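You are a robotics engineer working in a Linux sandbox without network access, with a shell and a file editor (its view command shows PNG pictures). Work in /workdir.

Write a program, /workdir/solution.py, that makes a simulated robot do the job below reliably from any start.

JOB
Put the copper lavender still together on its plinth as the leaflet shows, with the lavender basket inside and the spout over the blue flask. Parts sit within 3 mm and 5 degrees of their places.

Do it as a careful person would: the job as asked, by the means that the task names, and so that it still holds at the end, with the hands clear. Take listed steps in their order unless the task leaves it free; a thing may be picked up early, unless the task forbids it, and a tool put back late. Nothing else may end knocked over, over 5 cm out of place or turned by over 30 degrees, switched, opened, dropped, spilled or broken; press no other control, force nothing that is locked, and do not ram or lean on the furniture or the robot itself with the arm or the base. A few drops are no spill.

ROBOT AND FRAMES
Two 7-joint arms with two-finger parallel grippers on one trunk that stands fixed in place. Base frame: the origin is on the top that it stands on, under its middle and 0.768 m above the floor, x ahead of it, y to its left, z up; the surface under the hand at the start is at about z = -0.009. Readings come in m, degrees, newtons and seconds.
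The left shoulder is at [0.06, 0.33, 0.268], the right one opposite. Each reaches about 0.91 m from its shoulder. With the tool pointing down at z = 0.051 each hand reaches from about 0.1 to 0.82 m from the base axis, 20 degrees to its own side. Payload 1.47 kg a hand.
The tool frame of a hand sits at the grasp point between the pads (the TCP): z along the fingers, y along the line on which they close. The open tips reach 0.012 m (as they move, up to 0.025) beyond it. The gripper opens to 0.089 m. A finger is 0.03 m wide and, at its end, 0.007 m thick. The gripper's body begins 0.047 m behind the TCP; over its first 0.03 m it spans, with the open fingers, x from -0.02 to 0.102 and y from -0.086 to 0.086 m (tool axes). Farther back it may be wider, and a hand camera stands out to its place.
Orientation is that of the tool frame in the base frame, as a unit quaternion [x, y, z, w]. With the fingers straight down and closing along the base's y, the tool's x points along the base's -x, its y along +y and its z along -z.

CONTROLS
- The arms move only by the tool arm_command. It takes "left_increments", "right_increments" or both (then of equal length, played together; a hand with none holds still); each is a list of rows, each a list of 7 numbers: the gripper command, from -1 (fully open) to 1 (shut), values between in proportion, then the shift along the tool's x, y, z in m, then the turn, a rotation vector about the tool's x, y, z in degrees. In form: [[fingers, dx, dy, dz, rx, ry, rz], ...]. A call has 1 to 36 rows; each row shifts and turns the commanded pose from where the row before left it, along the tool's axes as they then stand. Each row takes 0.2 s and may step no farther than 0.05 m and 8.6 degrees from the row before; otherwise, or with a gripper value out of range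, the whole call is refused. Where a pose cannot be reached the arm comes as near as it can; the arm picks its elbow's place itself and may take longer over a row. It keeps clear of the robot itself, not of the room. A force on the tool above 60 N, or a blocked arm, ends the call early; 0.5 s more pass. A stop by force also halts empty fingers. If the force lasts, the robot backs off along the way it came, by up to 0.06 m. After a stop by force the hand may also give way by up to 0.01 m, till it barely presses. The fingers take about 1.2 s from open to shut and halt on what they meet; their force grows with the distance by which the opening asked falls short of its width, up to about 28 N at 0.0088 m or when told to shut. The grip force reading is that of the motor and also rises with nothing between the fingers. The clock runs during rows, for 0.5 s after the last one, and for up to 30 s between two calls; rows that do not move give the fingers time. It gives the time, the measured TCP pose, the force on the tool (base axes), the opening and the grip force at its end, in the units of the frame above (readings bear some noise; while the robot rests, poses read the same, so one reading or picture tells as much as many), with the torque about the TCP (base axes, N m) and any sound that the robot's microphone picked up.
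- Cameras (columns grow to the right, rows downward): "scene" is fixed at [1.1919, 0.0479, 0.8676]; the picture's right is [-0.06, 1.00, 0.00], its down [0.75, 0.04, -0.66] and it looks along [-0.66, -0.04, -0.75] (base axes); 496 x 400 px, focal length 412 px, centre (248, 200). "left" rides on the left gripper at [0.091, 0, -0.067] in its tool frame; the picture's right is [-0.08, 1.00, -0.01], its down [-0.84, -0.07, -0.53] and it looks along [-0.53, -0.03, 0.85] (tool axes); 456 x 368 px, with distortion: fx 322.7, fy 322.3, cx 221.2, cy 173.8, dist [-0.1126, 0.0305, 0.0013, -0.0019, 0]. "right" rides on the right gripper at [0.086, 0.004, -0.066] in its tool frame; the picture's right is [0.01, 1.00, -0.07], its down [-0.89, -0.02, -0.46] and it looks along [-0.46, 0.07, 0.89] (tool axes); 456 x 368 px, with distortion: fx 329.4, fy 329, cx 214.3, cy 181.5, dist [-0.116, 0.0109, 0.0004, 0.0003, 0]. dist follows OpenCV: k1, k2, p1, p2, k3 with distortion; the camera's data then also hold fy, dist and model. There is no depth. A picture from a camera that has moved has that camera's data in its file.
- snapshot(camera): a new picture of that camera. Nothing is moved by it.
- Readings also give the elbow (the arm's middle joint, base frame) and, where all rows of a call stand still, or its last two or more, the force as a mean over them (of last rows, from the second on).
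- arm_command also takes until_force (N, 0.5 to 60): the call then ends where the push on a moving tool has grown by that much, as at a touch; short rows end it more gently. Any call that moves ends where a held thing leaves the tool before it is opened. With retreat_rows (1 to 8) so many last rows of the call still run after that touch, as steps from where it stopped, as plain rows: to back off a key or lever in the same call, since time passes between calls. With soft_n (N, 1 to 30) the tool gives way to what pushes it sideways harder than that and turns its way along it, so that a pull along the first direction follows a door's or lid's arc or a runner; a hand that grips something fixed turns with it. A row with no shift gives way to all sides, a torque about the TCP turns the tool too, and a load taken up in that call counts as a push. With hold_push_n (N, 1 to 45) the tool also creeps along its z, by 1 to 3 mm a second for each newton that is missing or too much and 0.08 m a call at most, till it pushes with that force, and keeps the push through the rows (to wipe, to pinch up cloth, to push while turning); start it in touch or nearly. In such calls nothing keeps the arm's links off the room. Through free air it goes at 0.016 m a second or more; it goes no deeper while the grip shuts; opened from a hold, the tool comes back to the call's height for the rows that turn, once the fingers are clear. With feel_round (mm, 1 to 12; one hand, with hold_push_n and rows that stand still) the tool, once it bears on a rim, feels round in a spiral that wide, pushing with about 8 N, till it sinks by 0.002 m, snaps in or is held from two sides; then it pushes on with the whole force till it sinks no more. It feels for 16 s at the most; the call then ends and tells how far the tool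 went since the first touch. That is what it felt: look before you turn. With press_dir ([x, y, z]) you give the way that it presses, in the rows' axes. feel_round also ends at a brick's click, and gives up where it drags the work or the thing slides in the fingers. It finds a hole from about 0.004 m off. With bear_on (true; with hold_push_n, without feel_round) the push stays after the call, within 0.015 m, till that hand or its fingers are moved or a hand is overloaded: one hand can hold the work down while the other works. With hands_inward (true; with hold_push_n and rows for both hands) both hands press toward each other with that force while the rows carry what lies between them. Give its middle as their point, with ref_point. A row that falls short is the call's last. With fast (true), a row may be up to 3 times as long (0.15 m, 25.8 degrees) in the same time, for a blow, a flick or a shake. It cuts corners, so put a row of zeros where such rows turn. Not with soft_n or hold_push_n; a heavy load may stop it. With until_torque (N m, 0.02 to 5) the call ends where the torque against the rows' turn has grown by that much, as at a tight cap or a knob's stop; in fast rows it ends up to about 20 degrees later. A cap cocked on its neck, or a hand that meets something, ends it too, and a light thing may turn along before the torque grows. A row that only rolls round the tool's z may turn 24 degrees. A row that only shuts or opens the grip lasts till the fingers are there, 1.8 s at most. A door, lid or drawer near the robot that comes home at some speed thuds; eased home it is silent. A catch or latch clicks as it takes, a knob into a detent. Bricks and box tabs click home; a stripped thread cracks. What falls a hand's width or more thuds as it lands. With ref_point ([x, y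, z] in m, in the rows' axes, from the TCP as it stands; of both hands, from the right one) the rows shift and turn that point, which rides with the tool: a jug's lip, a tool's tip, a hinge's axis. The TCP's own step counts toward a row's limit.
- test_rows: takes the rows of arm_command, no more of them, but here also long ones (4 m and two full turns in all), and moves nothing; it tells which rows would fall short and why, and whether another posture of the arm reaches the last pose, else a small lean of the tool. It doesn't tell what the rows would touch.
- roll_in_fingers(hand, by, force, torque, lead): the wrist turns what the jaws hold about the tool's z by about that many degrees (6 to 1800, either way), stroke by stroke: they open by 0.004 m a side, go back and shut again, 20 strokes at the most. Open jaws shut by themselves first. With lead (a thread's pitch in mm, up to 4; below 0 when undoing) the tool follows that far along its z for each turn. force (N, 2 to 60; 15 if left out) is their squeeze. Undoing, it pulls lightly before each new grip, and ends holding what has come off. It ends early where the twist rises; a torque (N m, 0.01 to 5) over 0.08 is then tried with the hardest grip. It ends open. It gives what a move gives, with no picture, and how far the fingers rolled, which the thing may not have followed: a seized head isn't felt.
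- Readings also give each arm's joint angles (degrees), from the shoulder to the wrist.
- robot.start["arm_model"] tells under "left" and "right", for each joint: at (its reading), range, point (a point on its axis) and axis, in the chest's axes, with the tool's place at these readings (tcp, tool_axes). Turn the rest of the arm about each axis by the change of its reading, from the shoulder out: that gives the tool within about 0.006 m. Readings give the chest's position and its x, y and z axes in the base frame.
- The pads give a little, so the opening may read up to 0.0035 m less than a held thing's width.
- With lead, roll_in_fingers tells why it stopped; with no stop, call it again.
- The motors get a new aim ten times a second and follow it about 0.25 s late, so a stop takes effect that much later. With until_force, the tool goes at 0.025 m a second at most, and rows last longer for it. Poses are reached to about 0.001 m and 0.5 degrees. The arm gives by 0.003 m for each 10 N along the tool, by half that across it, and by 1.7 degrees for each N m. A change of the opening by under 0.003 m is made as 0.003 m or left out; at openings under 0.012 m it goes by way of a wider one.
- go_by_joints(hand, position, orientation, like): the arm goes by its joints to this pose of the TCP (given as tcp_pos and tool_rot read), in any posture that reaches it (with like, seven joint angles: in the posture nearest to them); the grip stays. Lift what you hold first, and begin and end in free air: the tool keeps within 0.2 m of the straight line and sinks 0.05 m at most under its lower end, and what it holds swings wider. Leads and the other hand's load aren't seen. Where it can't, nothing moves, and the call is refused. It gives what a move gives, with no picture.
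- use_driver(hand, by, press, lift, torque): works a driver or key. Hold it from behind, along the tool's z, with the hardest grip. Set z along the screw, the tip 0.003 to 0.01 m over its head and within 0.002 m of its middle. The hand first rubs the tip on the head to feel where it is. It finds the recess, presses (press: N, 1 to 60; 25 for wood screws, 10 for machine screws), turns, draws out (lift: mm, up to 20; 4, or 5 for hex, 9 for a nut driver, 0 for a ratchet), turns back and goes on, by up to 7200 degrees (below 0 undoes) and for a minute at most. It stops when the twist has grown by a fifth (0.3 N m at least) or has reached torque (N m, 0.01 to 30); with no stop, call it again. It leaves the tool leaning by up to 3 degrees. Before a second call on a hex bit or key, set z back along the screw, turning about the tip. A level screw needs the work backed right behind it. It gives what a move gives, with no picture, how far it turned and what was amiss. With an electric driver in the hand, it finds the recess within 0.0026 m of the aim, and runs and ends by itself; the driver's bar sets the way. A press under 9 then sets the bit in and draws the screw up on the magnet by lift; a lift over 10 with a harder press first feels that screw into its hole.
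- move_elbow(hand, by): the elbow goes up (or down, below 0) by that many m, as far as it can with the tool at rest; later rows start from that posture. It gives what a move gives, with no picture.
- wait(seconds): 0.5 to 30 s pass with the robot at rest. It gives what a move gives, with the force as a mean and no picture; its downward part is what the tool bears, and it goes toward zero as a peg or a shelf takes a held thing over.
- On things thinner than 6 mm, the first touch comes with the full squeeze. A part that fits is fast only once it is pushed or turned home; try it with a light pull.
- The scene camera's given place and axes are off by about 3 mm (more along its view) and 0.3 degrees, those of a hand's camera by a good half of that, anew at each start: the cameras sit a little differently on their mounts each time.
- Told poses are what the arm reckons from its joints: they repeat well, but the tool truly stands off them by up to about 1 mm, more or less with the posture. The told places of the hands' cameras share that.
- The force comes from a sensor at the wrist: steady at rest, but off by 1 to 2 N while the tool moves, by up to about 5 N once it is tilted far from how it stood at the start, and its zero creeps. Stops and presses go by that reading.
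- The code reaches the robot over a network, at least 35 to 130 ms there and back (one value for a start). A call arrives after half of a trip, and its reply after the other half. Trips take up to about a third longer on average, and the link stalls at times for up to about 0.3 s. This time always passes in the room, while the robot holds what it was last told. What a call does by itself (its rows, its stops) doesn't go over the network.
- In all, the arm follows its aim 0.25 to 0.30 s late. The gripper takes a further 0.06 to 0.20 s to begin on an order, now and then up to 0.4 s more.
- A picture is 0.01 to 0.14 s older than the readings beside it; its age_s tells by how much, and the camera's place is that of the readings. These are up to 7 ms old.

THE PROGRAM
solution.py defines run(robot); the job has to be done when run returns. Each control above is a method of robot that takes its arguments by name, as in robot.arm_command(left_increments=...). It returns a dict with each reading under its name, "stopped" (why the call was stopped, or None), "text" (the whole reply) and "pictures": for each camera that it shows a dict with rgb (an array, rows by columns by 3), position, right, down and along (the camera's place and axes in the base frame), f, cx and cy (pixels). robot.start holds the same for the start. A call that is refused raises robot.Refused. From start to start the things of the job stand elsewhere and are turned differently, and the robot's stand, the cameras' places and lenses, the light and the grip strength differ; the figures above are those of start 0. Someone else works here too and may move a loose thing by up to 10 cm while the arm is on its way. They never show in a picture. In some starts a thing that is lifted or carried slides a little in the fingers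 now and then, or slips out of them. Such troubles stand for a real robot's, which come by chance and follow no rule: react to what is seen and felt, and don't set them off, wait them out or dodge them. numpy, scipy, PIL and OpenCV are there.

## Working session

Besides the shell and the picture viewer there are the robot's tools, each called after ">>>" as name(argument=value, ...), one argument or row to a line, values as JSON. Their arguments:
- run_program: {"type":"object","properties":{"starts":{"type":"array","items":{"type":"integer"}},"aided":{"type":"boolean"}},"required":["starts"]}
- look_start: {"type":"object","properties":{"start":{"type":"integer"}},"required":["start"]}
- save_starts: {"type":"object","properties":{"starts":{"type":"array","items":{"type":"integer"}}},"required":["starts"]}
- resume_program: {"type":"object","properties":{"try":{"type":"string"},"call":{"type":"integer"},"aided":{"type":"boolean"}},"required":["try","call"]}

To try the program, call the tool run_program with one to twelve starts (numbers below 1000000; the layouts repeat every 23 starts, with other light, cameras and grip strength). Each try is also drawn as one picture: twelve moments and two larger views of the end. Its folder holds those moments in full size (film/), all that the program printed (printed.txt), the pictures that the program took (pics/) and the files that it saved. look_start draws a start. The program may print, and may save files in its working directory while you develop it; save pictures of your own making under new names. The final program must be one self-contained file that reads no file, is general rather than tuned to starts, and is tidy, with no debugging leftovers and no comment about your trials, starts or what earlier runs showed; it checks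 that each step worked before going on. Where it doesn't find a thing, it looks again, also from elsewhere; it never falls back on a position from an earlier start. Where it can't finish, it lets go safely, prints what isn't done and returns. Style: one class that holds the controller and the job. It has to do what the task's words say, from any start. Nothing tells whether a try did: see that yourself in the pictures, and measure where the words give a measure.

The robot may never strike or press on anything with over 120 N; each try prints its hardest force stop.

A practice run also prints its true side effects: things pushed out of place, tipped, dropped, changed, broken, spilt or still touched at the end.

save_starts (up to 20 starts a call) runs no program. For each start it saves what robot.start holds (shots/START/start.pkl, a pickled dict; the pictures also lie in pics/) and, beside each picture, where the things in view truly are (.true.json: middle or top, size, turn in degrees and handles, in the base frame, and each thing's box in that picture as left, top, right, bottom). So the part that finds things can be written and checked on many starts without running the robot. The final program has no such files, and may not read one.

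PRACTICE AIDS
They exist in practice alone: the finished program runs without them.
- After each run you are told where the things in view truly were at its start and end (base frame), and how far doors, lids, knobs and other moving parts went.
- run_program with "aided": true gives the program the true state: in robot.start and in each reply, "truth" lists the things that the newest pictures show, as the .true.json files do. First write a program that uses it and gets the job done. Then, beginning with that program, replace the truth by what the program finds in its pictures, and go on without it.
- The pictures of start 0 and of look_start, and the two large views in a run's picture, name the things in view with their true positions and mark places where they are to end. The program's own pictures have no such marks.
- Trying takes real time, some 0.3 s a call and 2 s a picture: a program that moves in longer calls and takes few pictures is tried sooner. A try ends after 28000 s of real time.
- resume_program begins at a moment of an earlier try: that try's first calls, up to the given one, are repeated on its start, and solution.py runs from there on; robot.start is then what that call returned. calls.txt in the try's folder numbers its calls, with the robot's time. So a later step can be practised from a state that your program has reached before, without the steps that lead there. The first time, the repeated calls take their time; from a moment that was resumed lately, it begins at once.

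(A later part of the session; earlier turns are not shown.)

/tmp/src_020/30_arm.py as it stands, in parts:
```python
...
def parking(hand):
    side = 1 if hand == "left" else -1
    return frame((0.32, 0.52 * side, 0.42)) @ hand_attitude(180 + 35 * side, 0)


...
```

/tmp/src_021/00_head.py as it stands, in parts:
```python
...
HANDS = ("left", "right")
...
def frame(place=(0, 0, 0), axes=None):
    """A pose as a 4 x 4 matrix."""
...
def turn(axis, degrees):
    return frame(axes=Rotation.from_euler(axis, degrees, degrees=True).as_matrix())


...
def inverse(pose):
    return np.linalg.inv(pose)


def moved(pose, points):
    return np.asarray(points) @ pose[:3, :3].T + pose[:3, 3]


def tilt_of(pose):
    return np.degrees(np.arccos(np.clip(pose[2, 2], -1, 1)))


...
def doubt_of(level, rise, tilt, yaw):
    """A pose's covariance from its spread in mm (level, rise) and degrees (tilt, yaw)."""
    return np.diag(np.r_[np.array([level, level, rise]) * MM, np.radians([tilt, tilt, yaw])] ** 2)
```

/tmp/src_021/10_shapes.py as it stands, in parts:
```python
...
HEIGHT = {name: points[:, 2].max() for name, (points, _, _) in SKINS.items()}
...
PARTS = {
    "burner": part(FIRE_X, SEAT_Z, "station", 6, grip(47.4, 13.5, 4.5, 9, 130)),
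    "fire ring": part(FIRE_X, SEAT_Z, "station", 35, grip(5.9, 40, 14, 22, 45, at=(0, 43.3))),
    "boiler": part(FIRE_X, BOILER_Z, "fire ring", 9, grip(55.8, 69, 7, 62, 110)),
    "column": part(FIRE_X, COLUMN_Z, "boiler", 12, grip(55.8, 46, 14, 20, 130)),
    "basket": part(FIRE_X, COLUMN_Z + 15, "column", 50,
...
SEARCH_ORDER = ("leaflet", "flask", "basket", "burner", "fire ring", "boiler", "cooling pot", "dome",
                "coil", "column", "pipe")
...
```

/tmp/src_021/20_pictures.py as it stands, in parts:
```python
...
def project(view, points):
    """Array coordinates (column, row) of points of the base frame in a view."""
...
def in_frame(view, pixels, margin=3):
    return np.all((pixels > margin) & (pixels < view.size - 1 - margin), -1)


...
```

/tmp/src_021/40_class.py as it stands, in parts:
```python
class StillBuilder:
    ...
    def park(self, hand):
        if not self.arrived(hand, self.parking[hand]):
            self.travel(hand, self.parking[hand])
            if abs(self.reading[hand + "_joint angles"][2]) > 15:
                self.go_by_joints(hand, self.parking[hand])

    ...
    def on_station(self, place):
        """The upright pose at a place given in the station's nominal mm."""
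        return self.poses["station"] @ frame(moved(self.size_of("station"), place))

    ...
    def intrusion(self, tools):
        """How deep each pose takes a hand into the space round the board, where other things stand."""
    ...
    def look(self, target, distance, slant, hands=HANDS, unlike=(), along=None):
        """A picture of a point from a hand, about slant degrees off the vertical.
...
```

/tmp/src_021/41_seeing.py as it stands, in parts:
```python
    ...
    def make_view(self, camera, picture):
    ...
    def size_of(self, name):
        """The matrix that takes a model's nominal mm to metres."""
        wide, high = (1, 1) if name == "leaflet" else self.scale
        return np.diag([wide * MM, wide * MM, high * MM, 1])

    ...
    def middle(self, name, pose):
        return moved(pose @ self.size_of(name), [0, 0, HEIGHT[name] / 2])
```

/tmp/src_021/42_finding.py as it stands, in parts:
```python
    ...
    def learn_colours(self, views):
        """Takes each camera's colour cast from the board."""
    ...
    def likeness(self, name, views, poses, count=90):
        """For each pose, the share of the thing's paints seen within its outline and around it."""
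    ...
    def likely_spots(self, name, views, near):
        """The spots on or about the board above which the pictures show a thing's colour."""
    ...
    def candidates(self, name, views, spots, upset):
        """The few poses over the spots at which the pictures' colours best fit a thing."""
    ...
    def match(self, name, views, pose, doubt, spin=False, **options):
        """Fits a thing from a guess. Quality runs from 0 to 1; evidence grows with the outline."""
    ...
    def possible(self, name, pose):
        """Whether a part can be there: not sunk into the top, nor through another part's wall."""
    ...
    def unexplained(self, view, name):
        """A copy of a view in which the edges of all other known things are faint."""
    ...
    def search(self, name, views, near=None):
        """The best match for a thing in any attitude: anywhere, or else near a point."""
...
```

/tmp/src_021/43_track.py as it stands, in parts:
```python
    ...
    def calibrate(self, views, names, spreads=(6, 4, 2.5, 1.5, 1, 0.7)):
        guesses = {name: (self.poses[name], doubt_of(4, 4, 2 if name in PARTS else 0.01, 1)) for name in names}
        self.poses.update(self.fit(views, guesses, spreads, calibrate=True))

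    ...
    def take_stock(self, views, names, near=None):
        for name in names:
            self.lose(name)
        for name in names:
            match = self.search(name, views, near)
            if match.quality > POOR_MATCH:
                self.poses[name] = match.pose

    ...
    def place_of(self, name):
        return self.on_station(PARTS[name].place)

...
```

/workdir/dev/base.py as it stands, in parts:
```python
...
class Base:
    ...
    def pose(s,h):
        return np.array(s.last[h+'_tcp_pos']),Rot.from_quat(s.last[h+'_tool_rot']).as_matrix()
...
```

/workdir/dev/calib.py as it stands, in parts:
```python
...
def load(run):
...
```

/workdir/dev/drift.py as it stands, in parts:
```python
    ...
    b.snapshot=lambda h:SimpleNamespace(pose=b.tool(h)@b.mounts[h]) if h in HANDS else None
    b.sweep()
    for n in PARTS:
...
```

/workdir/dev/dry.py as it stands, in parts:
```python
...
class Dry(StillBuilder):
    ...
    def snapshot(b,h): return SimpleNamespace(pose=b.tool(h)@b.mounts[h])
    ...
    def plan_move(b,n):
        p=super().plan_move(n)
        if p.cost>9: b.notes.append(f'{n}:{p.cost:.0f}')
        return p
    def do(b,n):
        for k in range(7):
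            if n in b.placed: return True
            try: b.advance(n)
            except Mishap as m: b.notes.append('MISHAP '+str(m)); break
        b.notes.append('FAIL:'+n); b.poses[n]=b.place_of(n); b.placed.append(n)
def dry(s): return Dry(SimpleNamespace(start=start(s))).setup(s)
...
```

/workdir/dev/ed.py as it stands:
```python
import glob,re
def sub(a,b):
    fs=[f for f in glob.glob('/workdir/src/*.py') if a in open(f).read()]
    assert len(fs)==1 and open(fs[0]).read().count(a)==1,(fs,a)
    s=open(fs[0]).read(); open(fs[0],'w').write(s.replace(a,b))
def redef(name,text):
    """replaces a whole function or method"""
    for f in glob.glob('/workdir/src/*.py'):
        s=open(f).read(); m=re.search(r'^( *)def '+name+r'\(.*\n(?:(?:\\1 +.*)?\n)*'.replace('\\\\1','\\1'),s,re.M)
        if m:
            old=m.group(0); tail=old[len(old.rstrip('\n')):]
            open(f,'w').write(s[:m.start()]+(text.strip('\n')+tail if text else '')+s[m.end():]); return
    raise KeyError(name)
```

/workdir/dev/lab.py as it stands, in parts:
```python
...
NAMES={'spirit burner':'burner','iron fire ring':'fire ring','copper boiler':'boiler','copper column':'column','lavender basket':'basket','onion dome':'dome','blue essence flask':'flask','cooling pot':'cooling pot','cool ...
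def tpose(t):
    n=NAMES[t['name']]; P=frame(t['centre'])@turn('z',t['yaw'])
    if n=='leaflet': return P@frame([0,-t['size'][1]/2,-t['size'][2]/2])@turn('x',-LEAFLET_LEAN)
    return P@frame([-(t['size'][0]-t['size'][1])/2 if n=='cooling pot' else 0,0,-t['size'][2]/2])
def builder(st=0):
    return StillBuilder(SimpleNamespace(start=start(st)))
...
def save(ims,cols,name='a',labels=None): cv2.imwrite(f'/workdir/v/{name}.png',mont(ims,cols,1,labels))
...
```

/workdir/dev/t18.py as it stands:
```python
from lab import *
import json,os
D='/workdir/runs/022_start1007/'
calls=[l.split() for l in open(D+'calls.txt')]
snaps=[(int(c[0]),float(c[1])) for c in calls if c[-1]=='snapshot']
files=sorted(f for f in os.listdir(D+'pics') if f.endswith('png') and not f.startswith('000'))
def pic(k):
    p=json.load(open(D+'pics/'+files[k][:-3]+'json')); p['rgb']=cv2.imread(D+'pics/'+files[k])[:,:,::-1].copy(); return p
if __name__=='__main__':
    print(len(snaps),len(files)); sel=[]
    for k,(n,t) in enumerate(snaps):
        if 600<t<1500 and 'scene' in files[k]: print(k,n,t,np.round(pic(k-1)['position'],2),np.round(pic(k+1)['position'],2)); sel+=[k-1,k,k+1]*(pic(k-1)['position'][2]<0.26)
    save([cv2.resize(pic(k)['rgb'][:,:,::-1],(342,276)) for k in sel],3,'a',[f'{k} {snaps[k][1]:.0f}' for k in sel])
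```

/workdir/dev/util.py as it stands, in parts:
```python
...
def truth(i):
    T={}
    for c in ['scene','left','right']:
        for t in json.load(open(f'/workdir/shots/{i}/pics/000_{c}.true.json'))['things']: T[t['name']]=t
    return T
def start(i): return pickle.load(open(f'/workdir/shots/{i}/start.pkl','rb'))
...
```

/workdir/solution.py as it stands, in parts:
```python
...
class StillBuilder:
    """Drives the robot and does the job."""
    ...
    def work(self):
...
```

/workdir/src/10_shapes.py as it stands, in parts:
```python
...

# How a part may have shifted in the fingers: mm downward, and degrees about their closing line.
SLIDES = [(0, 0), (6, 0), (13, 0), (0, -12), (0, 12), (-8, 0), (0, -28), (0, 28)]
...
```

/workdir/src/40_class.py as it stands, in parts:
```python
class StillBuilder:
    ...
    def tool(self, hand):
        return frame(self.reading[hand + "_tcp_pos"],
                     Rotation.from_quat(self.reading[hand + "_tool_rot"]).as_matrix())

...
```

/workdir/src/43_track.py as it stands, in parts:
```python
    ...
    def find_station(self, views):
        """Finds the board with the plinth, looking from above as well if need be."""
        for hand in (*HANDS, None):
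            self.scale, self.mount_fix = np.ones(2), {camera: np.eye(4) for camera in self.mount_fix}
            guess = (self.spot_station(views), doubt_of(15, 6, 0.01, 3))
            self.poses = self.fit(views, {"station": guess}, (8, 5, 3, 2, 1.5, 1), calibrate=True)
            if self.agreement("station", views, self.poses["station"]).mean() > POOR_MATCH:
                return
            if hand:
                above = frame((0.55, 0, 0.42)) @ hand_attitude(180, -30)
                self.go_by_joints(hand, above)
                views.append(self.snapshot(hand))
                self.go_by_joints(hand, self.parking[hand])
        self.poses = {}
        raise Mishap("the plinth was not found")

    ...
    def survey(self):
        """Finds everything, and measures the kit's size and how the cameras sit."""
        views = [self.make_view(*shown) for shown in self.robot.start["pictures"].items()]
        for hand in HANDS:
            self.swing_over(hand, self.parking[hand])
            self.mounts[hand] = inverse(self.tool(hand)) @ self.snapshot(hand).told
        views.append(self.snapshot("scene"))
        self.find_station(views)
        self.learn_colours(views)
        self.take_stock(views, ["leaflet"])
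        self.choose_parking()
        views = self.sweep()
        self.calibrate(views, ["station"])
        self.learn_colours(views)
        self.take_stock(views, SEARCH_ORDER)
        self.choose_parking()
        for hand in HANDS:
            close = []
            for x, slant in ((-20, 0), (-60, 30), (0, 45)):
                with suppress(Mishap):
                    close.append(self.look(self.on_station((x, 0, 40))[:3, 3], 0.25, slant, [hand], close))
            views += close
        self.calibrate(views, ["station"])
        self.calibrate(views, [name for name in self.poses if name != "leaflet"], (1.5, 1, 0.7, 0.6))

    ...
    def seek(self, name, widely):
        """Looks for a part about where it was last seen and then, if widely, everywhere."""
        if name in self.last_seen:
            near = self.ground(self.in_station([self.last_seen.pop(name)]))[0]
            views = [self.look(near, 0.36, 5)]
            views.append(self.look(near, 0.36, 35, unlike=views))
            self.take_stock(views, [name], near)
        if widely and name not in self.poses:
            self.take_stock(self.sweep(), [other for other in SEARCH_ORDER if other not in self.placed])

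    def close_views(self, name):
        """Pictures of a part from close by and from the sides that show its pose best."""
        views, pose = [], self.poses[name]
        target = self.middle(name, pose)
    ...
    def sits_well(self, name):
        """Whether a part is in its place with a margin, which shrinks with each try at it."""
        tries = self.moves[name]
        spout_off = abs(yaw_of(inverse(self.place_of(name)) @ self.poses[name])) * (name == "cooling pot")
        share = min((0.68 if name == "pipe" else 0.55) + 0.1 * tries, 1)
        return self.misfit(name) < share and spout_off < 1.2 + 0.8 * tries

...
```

View /workdir/v/a.png

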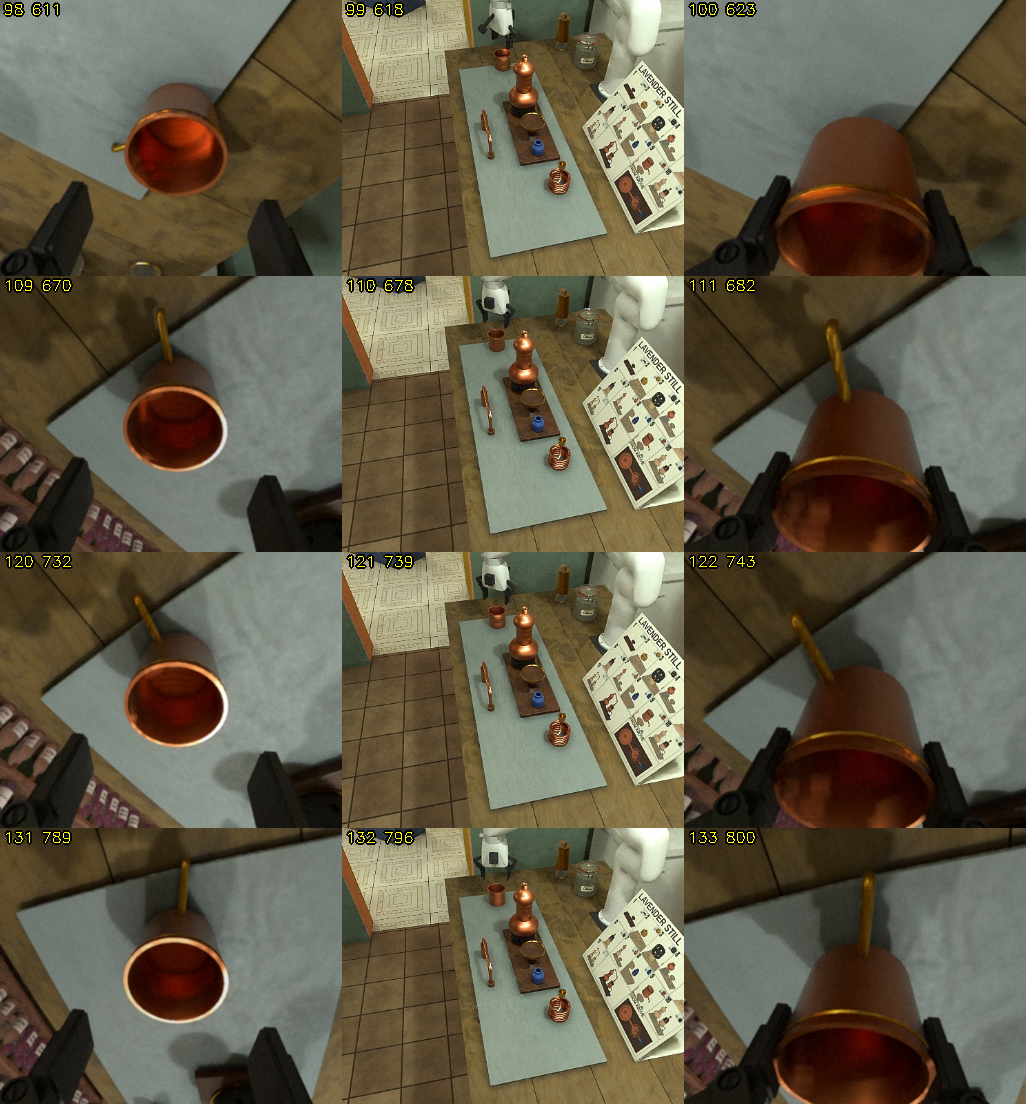

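```bash
cd /workdir/dev; cat > t19.py <<'EOF'
from t18 import *
def V(b,k):
    p=pic(k); cam=files[k].split('_')[1][:-4]
    if cam!='scene':
        t=frame(p['position'],np.array([p['right'],p['down'],p['along']]).T)@inverse(b.mounts[cam]); b.reading=dict(b.reading)
        b.reading[cam+'_tcp_pos']=t[:3,3]; b.reading[cam+'_tool_rot']=Rotation.from_matrix(t[:3,:3]).as_quat()
    v=b.make_view(cam,p); v.rgb=p['rgb']; return v
def state():
    b=builder(18)
    for k,h in enumerate(HANDS):
        p=pic(k); b.mounts[h]=inverse(b.parking[h])@frame(p['position'],np.array([p['right'],p['down'],p['along']]).T)
    if os.path.exists('/tmp/s1007.pkl'): vars(b).update(pickle.load(open('/tmp/s1007.pkl','rb'))); return b
    T={NAMES[k]:t for k,t in truth(18).items() if k in NAMES}
    b.poses={n:tpose(T[n]) for n in('station','leaflet','coil','pipe')}
    b.calibrate([V(b,k) for k in range(2,16)],['station']); b.learn_colours([V(b,k) for k in range(3,10)])
    for n in list(PARTS)[:7]: b.poses[n]=b.place_of(n); b.placed.append(n)
    pickle.dump({k:getattr(b,k) for k in('poses','placed','scale','mount_fix','casts')},open('/tmp/s1007.pkl','wb')); return b
C=np.array([.228,-.479,.024])
if __name__=='__main__':
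    b=state(); n='cooling pot'; print(b.scale)
    for k in range(134,180): 
        v=V(b,k); print(k,'Y' if in_frame(v,project(v,C)) else '-',end=' ')
    views=[V(b,k) for k in range(139,146)]
    U=[b.unexplained(v,n) for v in views]; spots=b.likely_spots(n,U,None)
    print('\nspots near',np.sum(np.linalg.norm((spots-C)[:,:2],axis=1)<.04))
    for g in b.candidates(n,U,spots,True)+b.candidates(n,U,spots,False):
        m=b.match(n,U,g,doubt_of(6,3,12,12)); print(np.int32(1000*b.middle(n,g)),round(tilt_of(g)),b.likeness(n,U,[g])[:,0],'->',np.int32(1000*b.middle(n,m.pose)),round(tilt_of(m.pose)),f'q {m.quality:.2f} e {m.evidence:.4f}',b.possible(n,m.pose))
    vs=[v for v in views if in_frame(v,project(v,C))]
    save([cv2.resize(x,(342,276)) for v in vs for x in(v.rgb[:,:,::-1],np.uint8(255*v.paints['copper'].clip(0,1))[...,None].repeat(3,2))],4,'a')
EOF
OMP_NUM_THREADS=1 python3 t19.py
```

```text
[0.99 0.96]
134 Y 135 Y 136 Y 137 - 138 Y 139 Y 140 - 141 - 142 - 143 - 144 - 145 Y 146 - 147 - 148 - 149 - 150 Y 151 Y 152 - 153 - 154 - 155 - 156 - 157 Y 158 - 159 - 160 - 161 Y 162 - 163 - 164 - 165 - 166 - 167 Y 168 Y 169 Y 170 - 171 Y 172 - 173 - 174 - 175 - 176 - 177 Y 178 - 179 - 
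spots near 111
[ 259 -484   59] 115 [0.48 0.31] -> [ 250 -481   40] 96 q 0.38 e 0.0102 False
[ 258 -491   51] 20 [0.46 0.29] -> [ 261 -489   55] 26 q 0.13 e -0.0249 True
[ 259 -484   59] 115 [0.46 0.3 ] -> [ 261 -477   61] 116 q 0.14 e -0.0125 True
[ 259 -484   59] 115 [0.48 0.34] -> [ 261 -476   61] 115 q 0.24 e -0.0033 True
[ 264 -498   76] 50 [0.42 0.26] -> [ 259 -492   70] 37 q 0.15 e -0.0193 True
[ 259 -484   51] 20 [0.48 0.33] -> [ 253 -483   47] 21 q 0.19 e -0.0187 True
[ 272 -485   78] 85 [0.4  0.25] -> [ 273 -486   77] 70 q 0.08 e -0.0303 True
[ 272 -492   78] 85 [0.41 0.28] -> [ 262 -493   76] 77 q 0.26 e -0.0025 True
[ 258 -491   32] 180 [0.45 0.34] -> [ 254 -486   34] 158 q 0.18 e -0.0082 True
[ 246 -469   51] 20 [0.46 0.35] -> [ 243 -461   48] 23 q 0.18 e -0.0159 True
[ 474 -263  105] 85 [0.47 0.37] -> [ 467 -274  103] 85 q 0.11 e -0.0075 False
[ 454 -255  105] 85 [0.48 0.39] -> [ 458 -272  102] 72 q 0.11 e -0.0082 False
[ 252 -477   32] 0 [0.46 0.33] -> [ 245 -472   28] 17 q 0.25 e -0.0070 False
[ 436 -316   59] 0 [0.46 0.39] -> [ 442 -299   58] 18 q 0.17 e -0.0021 False
[ 233 -448   32] 0 [0.37 0.28] -> [ 231 -454   32] 24 q 0.13 e -0.0250 False
[ 439 -268   59] 0 [0.47 0.41] -> [ 443 -267   54] 18 q 0.14 e -0.0024 FalseTraceback (most recent call last):
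  File "/workdir/dev/t19.py", line 29, in <module>
    save([cv2.resize(x,(342,276)) for v in vs for x in(v.rgb[:,:,::-1],np.uint8(255*v.paints['copper'].clip(0,1))[...,None].repeat(3,2))],4,'a')
                                                                                    ~~~~~~~~^^^^^^^^^^
TypeError: 'NoneType' object is not subscriptable
```

View /workdir/v/a.png

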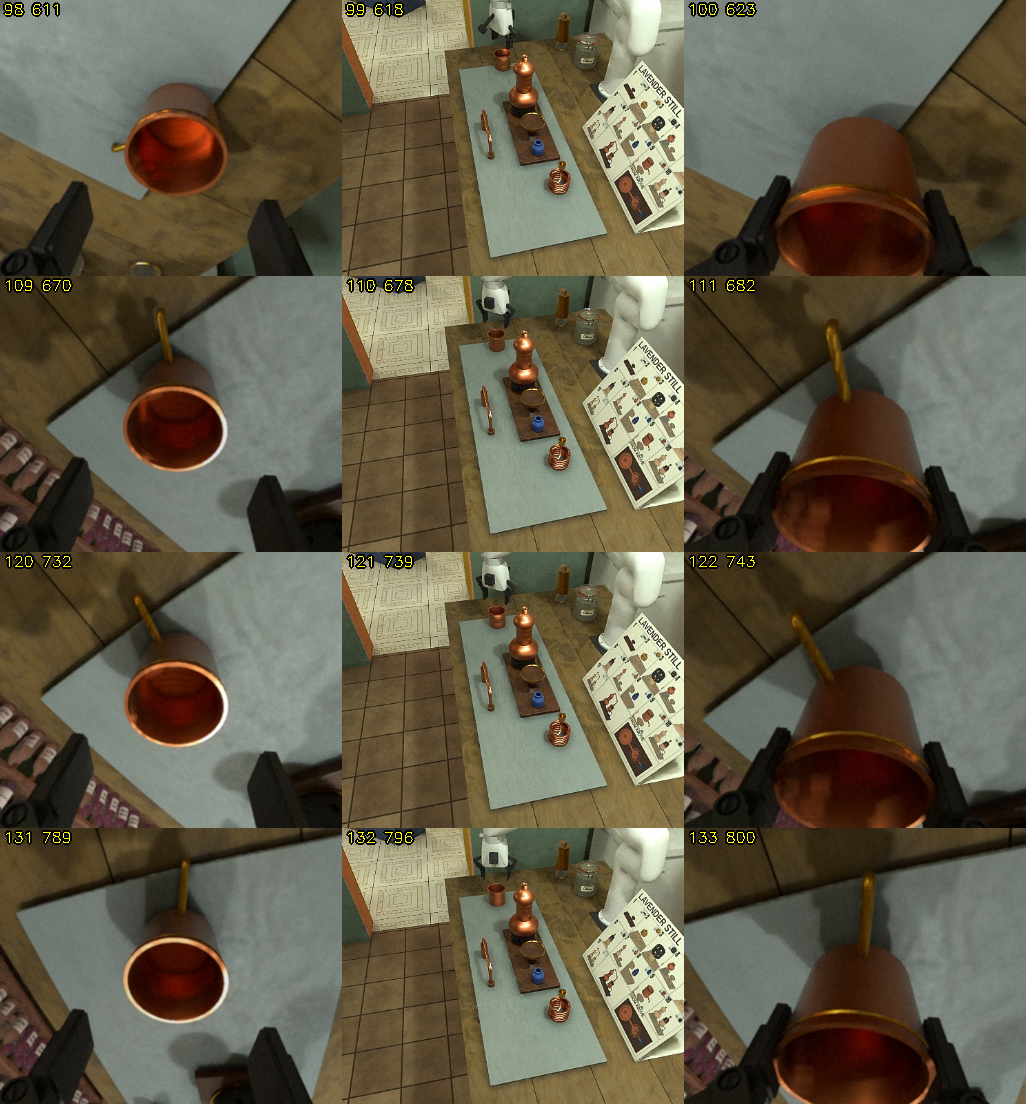

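```bash
cd /workdir/dev && sed -n 205,240p ../src/10_shapes.py; grep -n "_MATCH =\|_MATCH, .*=\|CLEAR_LEAD =" ../src/*.py | head -3
```

```text
    return [np.concatenate(column) for column in zip(*runs)]


SKINS = {name: skin(pieces, 4.0) for name, pieces in SHAPES.items()}
HEIGHT = {name: points[:, 2].max() for name, (points, _, _) in SKINS.items()}


@cache
def probes(name):
    """Points just within a thing, their paints, and points just off it, in a shuffled order."""
    points, normals, paints = SKINS[name]
    if name == "leaflet":
        on_rim = normals[:, 1] == 0
        points, normals, paints = points[on_rim], 3 * normals[on_rim], paints[on_rim]
    outward = np.sum(normals * unit(points - [0, 0, HEIGHT[name] / 2]), 1) > -0.2
    chosen = np.random.default_rng(0).permutation(np.flatnonzero(outward | (name == "pipe")))[:90]
    return (points - 1.5 * normals)[chosen], paints[chosen], (points + 7 * normals)[chosen]


@cache
def attitudes(name, upset):
    """The ways a thing may be turned on a top: standing, or else leaning, lying or upended."""
    yaws = [turn("z", yaw) for yaw in range(0, 360, 10 if name in ("pipe", "leaflet") else 20)]
    if not upset:
        return yaws if name == "pipe" else [np.eye(4)]
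    if name == "leaflet":
        return [yaw @ turn("x", -LEAFLET_LEAN) for yaw in yaws]
    if name == "pipe":
        return [yaw @ turn("x", tip) for yaw in yaws for tip in (-90, -55, 55, 90)]
    return ([yaw @ turn("y", 20) for yaw in yaws[::3]] + [yaw @ turn("y", 50) for yaw in yaws[::2]]
            + [yaw @ turn("y", tip) for yaw in yaws for tip in (85, 115)] + [turn("y", 180)])


def beyond(piece, places):
    """How far places lie outside of a box's footprint; below zero within it."""
    return np.maximum(piece.low - places, places - piece.high)[..., :2].max(-1)
../src/20_pictures.py:4:FAINT_MATCH, POOR_MATCH, FAIR_MATCH = 0.24, 0.3, 0.42
../src/20_pictures.py:5:CLEAR_LEAD = 6
```

```bash
cd /workdir/dev && cat > e1.py <<'EOF'
from ed import *
sub('''    return ([yaw @ turn("y", 20) for yaw in yaws[::3]] + [yaw @ turn("y", 50) for yaw in yaws[::2]]
            + [yaw @ turn("y", tip) for yaw in yaws for tip in (85, 115)] + [turn("y", 180)])
''','''    return ([yaw @ turn("y", -20) for yaw in yaws[::3]] + [yaw @ turn("y", -50) for yaw in yaws[::2]]
            + [yaw @ turn("y", -tip) for yaw in yaws for tip in (85, 115)] + [turn("y", 180)])
''')
sub('''    """The ways a thing may be turned on a top: standing, or else leaning, lying or upended."""
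''','''    """The ways a thing may be turned on a top: standing, or else leaning, lying or upended.

    It tips away from its spout, which would otherwise prop it up.
    """
''')
redef('sweep','''
    def sweep(self, places):
        """Pictures from above of places in the station's nominal mm, and of their mirror images."""
        views = []
        for side, (x, y) in product((-1, 1), places):
            with suppress(Mishap):
                views.append(self.look(self.on_station((side * x, y, 0))[:3, 3], 0.4, 5))
        for hand in HANDS:
            self.park(hand)
        return views + [self.snapshot("scene")]
''')
sub("        views = self.sweep()\n","        views = self.sweep(OVER_THE_BOARD)\n")
sub('''        if widely and name not in self.poses:
            self.take_stock(self.sweep(), [other for other in SEARCH_ORDER if other not in self.placed])
''','''        if widely and name not in self.poses:
            views = self.sweep(OVER_THE_BOARD)
            self.take_stock(views, [other for other in SEARCH_ORDER if other not in self.placed])
            if name not in self.poses:
                self.take_stock(views[:-1] + self.sweep(ROUND_THE_BOARD), [name])
''')
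sub('''# How a part may have shifted in the fingers:''','''# Where the hands look for the parts, in the station's nominal mm and to either side of its middle.
OVER_THE_BOARD = ((380, 30), (330, -150), (120, -110))
ROUND_THE_BOARD = ((130, 210), (400, 200), (500, -50), (250, -250))

# How a part may have shifted in the fingers:''')
EOF
python3 e1.py; sed -i 's/b.sweep()/b.sweep(OVER_THE_BOARD)/' drift.py
cat > t20.py <<'EOF'
from t19 import *
b=state(); n='cooling pot'
for e in (145,157,167,177):
    t=time.time(); m=b.search(n,[V(b,k) for k in range(e-6,e+1)])
    print(e,np.int32(1000*moved(m.pose@b.size_of(n),[22.27,0,HEIGHT[n]/2])),round(tilt_of(m.pose)),m.pose[:3,0],f'q {m.quality:.2f} {time.time()-t:.0f}s')
    if e==145: P=m.pose
import dry
d=dry.dry(18)
for o in list(PARTS)[:7]: d.poses[o]=d.place_of(o); d.placed.append(o)
d.poses[n]=P; p=d.plan_move(n); T=P@p.grasp.tool; print(p.hand,p.cost,T[:3].round(2),tilt_of(p.goal),d.intrusion(T[None]))
d.do(n); print(d.notes)
EOF
OMP_NUM_THREADS=1 python3 t20.py; cat drops.py
```

```text
145 [ 226 -478   23] 89 [-0.89 -0.18 -0.41] q 0.64 8s
157 [ 226 -478   23] 89 [-0.9  -0.18 -0.4 ] q 0.63 7s
167 [ 226 -478   23] 89 [-0.9  -0.18 -0.4 ] q 0.63 8s
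177 [ 226 -479   24] 90 [-0.89 -0.18 -0.41] q 0.61 8s
right 7.565043888983337 [[-0.05  0.98 -0.21  0.25]
 [ 0.66  0.19  0.73 -0.49]
 [ 0.75 -0.1  -0.65  0.04]] 0.0 [0.25]
['aside:cooling pot/0']

# ---- injected drops (practice only)
import os as _os
_rng=np.random.default_rng(int(_os.getcwd().split('start')[-1]))
_DROP=set(_rng.choice(['column','basket','dome','flask','coil'],2,replace=False))|{_rng.choice(['burner','fire ring','boiler','cooling pot']),'pipe'}
_send0=StillBuilder.send
def _send(self,hand,rows,**o):
    if self.held and self.held.name in _DROP and _TAG[-1].startswith('put') and len(rows)>6 and not o:
        _DROP.discard(self.held.name); k=int(_rng.integers(0,4)); op=float(np.clip(1-2*(self.held.width+.012)/FULL_OPENING,-1,1))
        _log('   INJECT',self.held.name,k)
        self.robot.arm_command(**{hand+'_increments':[[1.0 if i<k else op,*map(float,r)] for i,r in enumerate(rows[:k+1])]+[[op,0,0,0,0,0,0]]*3+[[op,*map(float,r)] for r in rows[k+1:k+3]]})
        r=self.robot.arm_command(**{hand+'_increments':[[1.0,0,0,0,0,0,0]]*2}); r['stopped']='left the tool'; self.note(r)
    return _send0(self,hand,rows,**o)
StillBuilder.send=_send
```

```bash
cd /workdir/dev && cat build.py; sed -n 458,470p ../runs/022_start1007/calls.txt
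```

```text
"""build.py [hooks] [RUN:VIEW code]: the last form starts from the logged state of a view and runs code with b"""
import sys,glob,pickle
s=''.join(open(f).read() for f in sorted(glob.glob('/workdir/src/*.py')))
args=sys.argv[1:]
while args:
    a=args.pop(0)
    if ':' not in a: s+=open(f'/workdir/dev/{a}.py').read(); continue
    run,k=a.split(':'); f=open(f'/workdir/runs/{run}/views.pkl','rb')
    R=[pickle.load(f) for _ in range(int(k)+1)]; r=R[-1]
    st={q:r[q] for q in('poses','scale','fix','held','placed')}
    st['mounts']=[(x['camera'],{q:v for q,v in x['pic'].items() if q!='rgb'},x['reading']) for x in R[:2]]
    st['more']=r.get('more',{})
    st['model']=pickle.load(open('/workdir/shots/0/start.pkl','rb'))['arm_model']
    calls=[l.split()[0] for l in open(f'/workdir/runs/{run}/calls.txt') if 'snapshot' in l]
    print('resume at call',calls[int(k)],r['tag'])
    s+=f'''
def run(robot):
    st=_pk.loads({pickle.dumps(st)!r})
    robot.start.setdefault('arm_model',st['model'])
    b=StillBuilder(robot); b.poses,b.scale,b.mount_fix,b.placed=st['poses'],st['scale'],st['fix'],st['placed']
    b.held=st['held'] and SimpleNamespace(**st['held'])
    for h,p,r in st['mounts']:
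        b.reading=r; b.mounts[h]=inverse(b.tool(h))@b.make_view(h,dict(p,rgb=np.zeros((9,9,3)))).told
    b.reading=robot.start
    for h in HANDS: b.set_fingers(h,0 if b.held and b.held.hand==h else b.opening(h))
    vars(b).update(st['more']); b.survey=lambda:None
    {args.pop(0)}
'''
compile(s,'solution.py','exec'); open('/workdir/solution.py','w').write(s); print(len(s.splitlines()),'lines')
458 799.9 s arm_command
459 800.0 s snapshot
460 802.0 s arm_command
461 803.0 s arm_command
462 803.0 s snapshot
463 806.4 s arm_command
464 807.4 s arm_command
465 807.5 s snapshot
466 810.1 s arm_command
467 811.1 s arm_command
468 811.1 s snapshot
469 814.0 s arm_command
470 815.0 s arm_command
```

```bash
cd /workdir/dev && sed -i "s/vars(b).update(st\['more'\]); b.survey=lambda:None/vars(b).update(st['more']); b.survey=b.choose_parking/" build.py && python3 build.py hooks && cat > t21.py <<'EOF'
from t19 import *
b=state(); st={k:getattr(b,k) for k in('poses','placed','scale','mount_fix','casts','mounts')}
st.update(shaken=True,last_seen={'cooling pot':np.array([.46,-.55,.1])},seated=set(b.placed))
open('/workdir/solution.py','a').write(f'''
def run(robot):
    robot.start.setdefault('arm_model',_pk.loads({pickle.dumps(start(0)['arm_model'])!r}))
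    b=StillBuilder(robot); vars(b).update(_pk.loads({pickle.dumps(st)!r})); b.survey=b.choose_parking; b.work()
''')
EOF
OMP_NUM_THREADS=1 python3 t21.py
```

```text
2219 lines
```

>>> resume_program(
  try="022_start1007",
  call=461,
  aided=true,
)

```text
start 1007: the program ran to its end; ended at 1172 s after 196 calls; force stops 0; side effects: none; picture: runs/023_start1007/film.png
truly, at the start (base frame, m): spirit burner middle [0.604, -0.027, 0.025], turned 71.0 degrees; iron fire ring middle [0.313, -0.529, 0.03], turned -172.0 degrees; copper boiler middle [0.451, 0.198, 0.045], turned 20.0 degrees; copper column middle [0.628, -0.571, 0.039], turned 66.0 degrees; lavender basket middle [0.666, 0.064, 0.04], turned 11.0 degrees; onion dome middle [0.587, -0.467, 0.045], turned -175.0 degrees; blue essence flask middle [0.633, -0.395, 0.031], turned 91.0 degrees; cooling pot middle [0.44, -0.594, 0.043], turned 144.0 degrees; cooling coil middle [0.456, 0.052, 0.064], turned 30.0 degrees; swan neck pipe middle [0.621, -0.184, 0.061], turned 86.0 degrees; still plinth middle [0.467, -0.202, 0.051], turned 86.0 degrees; leaflet middle [0.196, 0.049, 0.13], turned 85.0 degrees; still parts board middle [0.515, -0.205, 0.035], turned 86.0 degrees
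truly, at the end (base frame, m): iron fire ring middle [0.462, -0.291, 0.05], turned -37.0 degrees; copper boiler middle [0.461, -0.291, 0.103], turned 6.0 degrees; copper column middle [0.462, -0.292, 0.16], turned -147.0 degrees; onion dome middle [0.462, -0.291, 0.217], turned -153.0 degrees; blue essence flask middle [0.476, -0.084, 0.048], turned -140.0 degrees; cooling pot middle [0.472, -0.138, 0.124], turned 84.0 degrees; cooling coil middle [0.471, -0.159, 0.148], turned 87.0 degrees; swan neck pipe middle [0.466, -0.225, 0.238], turned 86.0 degrees; olive jar clasp middle [0.108, -0.492, 0.12], turned to 0.0 degrees (shut 0.0, open 85.0); olive jar lid middle [0.093, -0.544, 0.124], turned to -0.0 degrees (shut 0.0, open 115.0); pepper mill middle [0.15, -0.692, 0.094], turned 55.0 degrees; olive jar middle [0.093, -0.544, 0.057], turned 164.0 degrees
truly, parts that move: olive jar lid turns from 0 (shut) to 115 (open) degrees: -0 at the start, -0 to -0 on the way, -0 at the end; olive jar clasp turns from 0 (shut) to 85 (open) degrees: 0 at the start, 0 to 0 on the way, 0 at the end
```

```bash
cd /workdir/dev && sed -i "s/^_DROP=.*/_DROP=set(_rng.choice(list(PARTS),4,replace=False))/" drops.py && python3 build.py hooks drops && cp -r ../src /tmp/src_024
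```

```text
2233 lines
```

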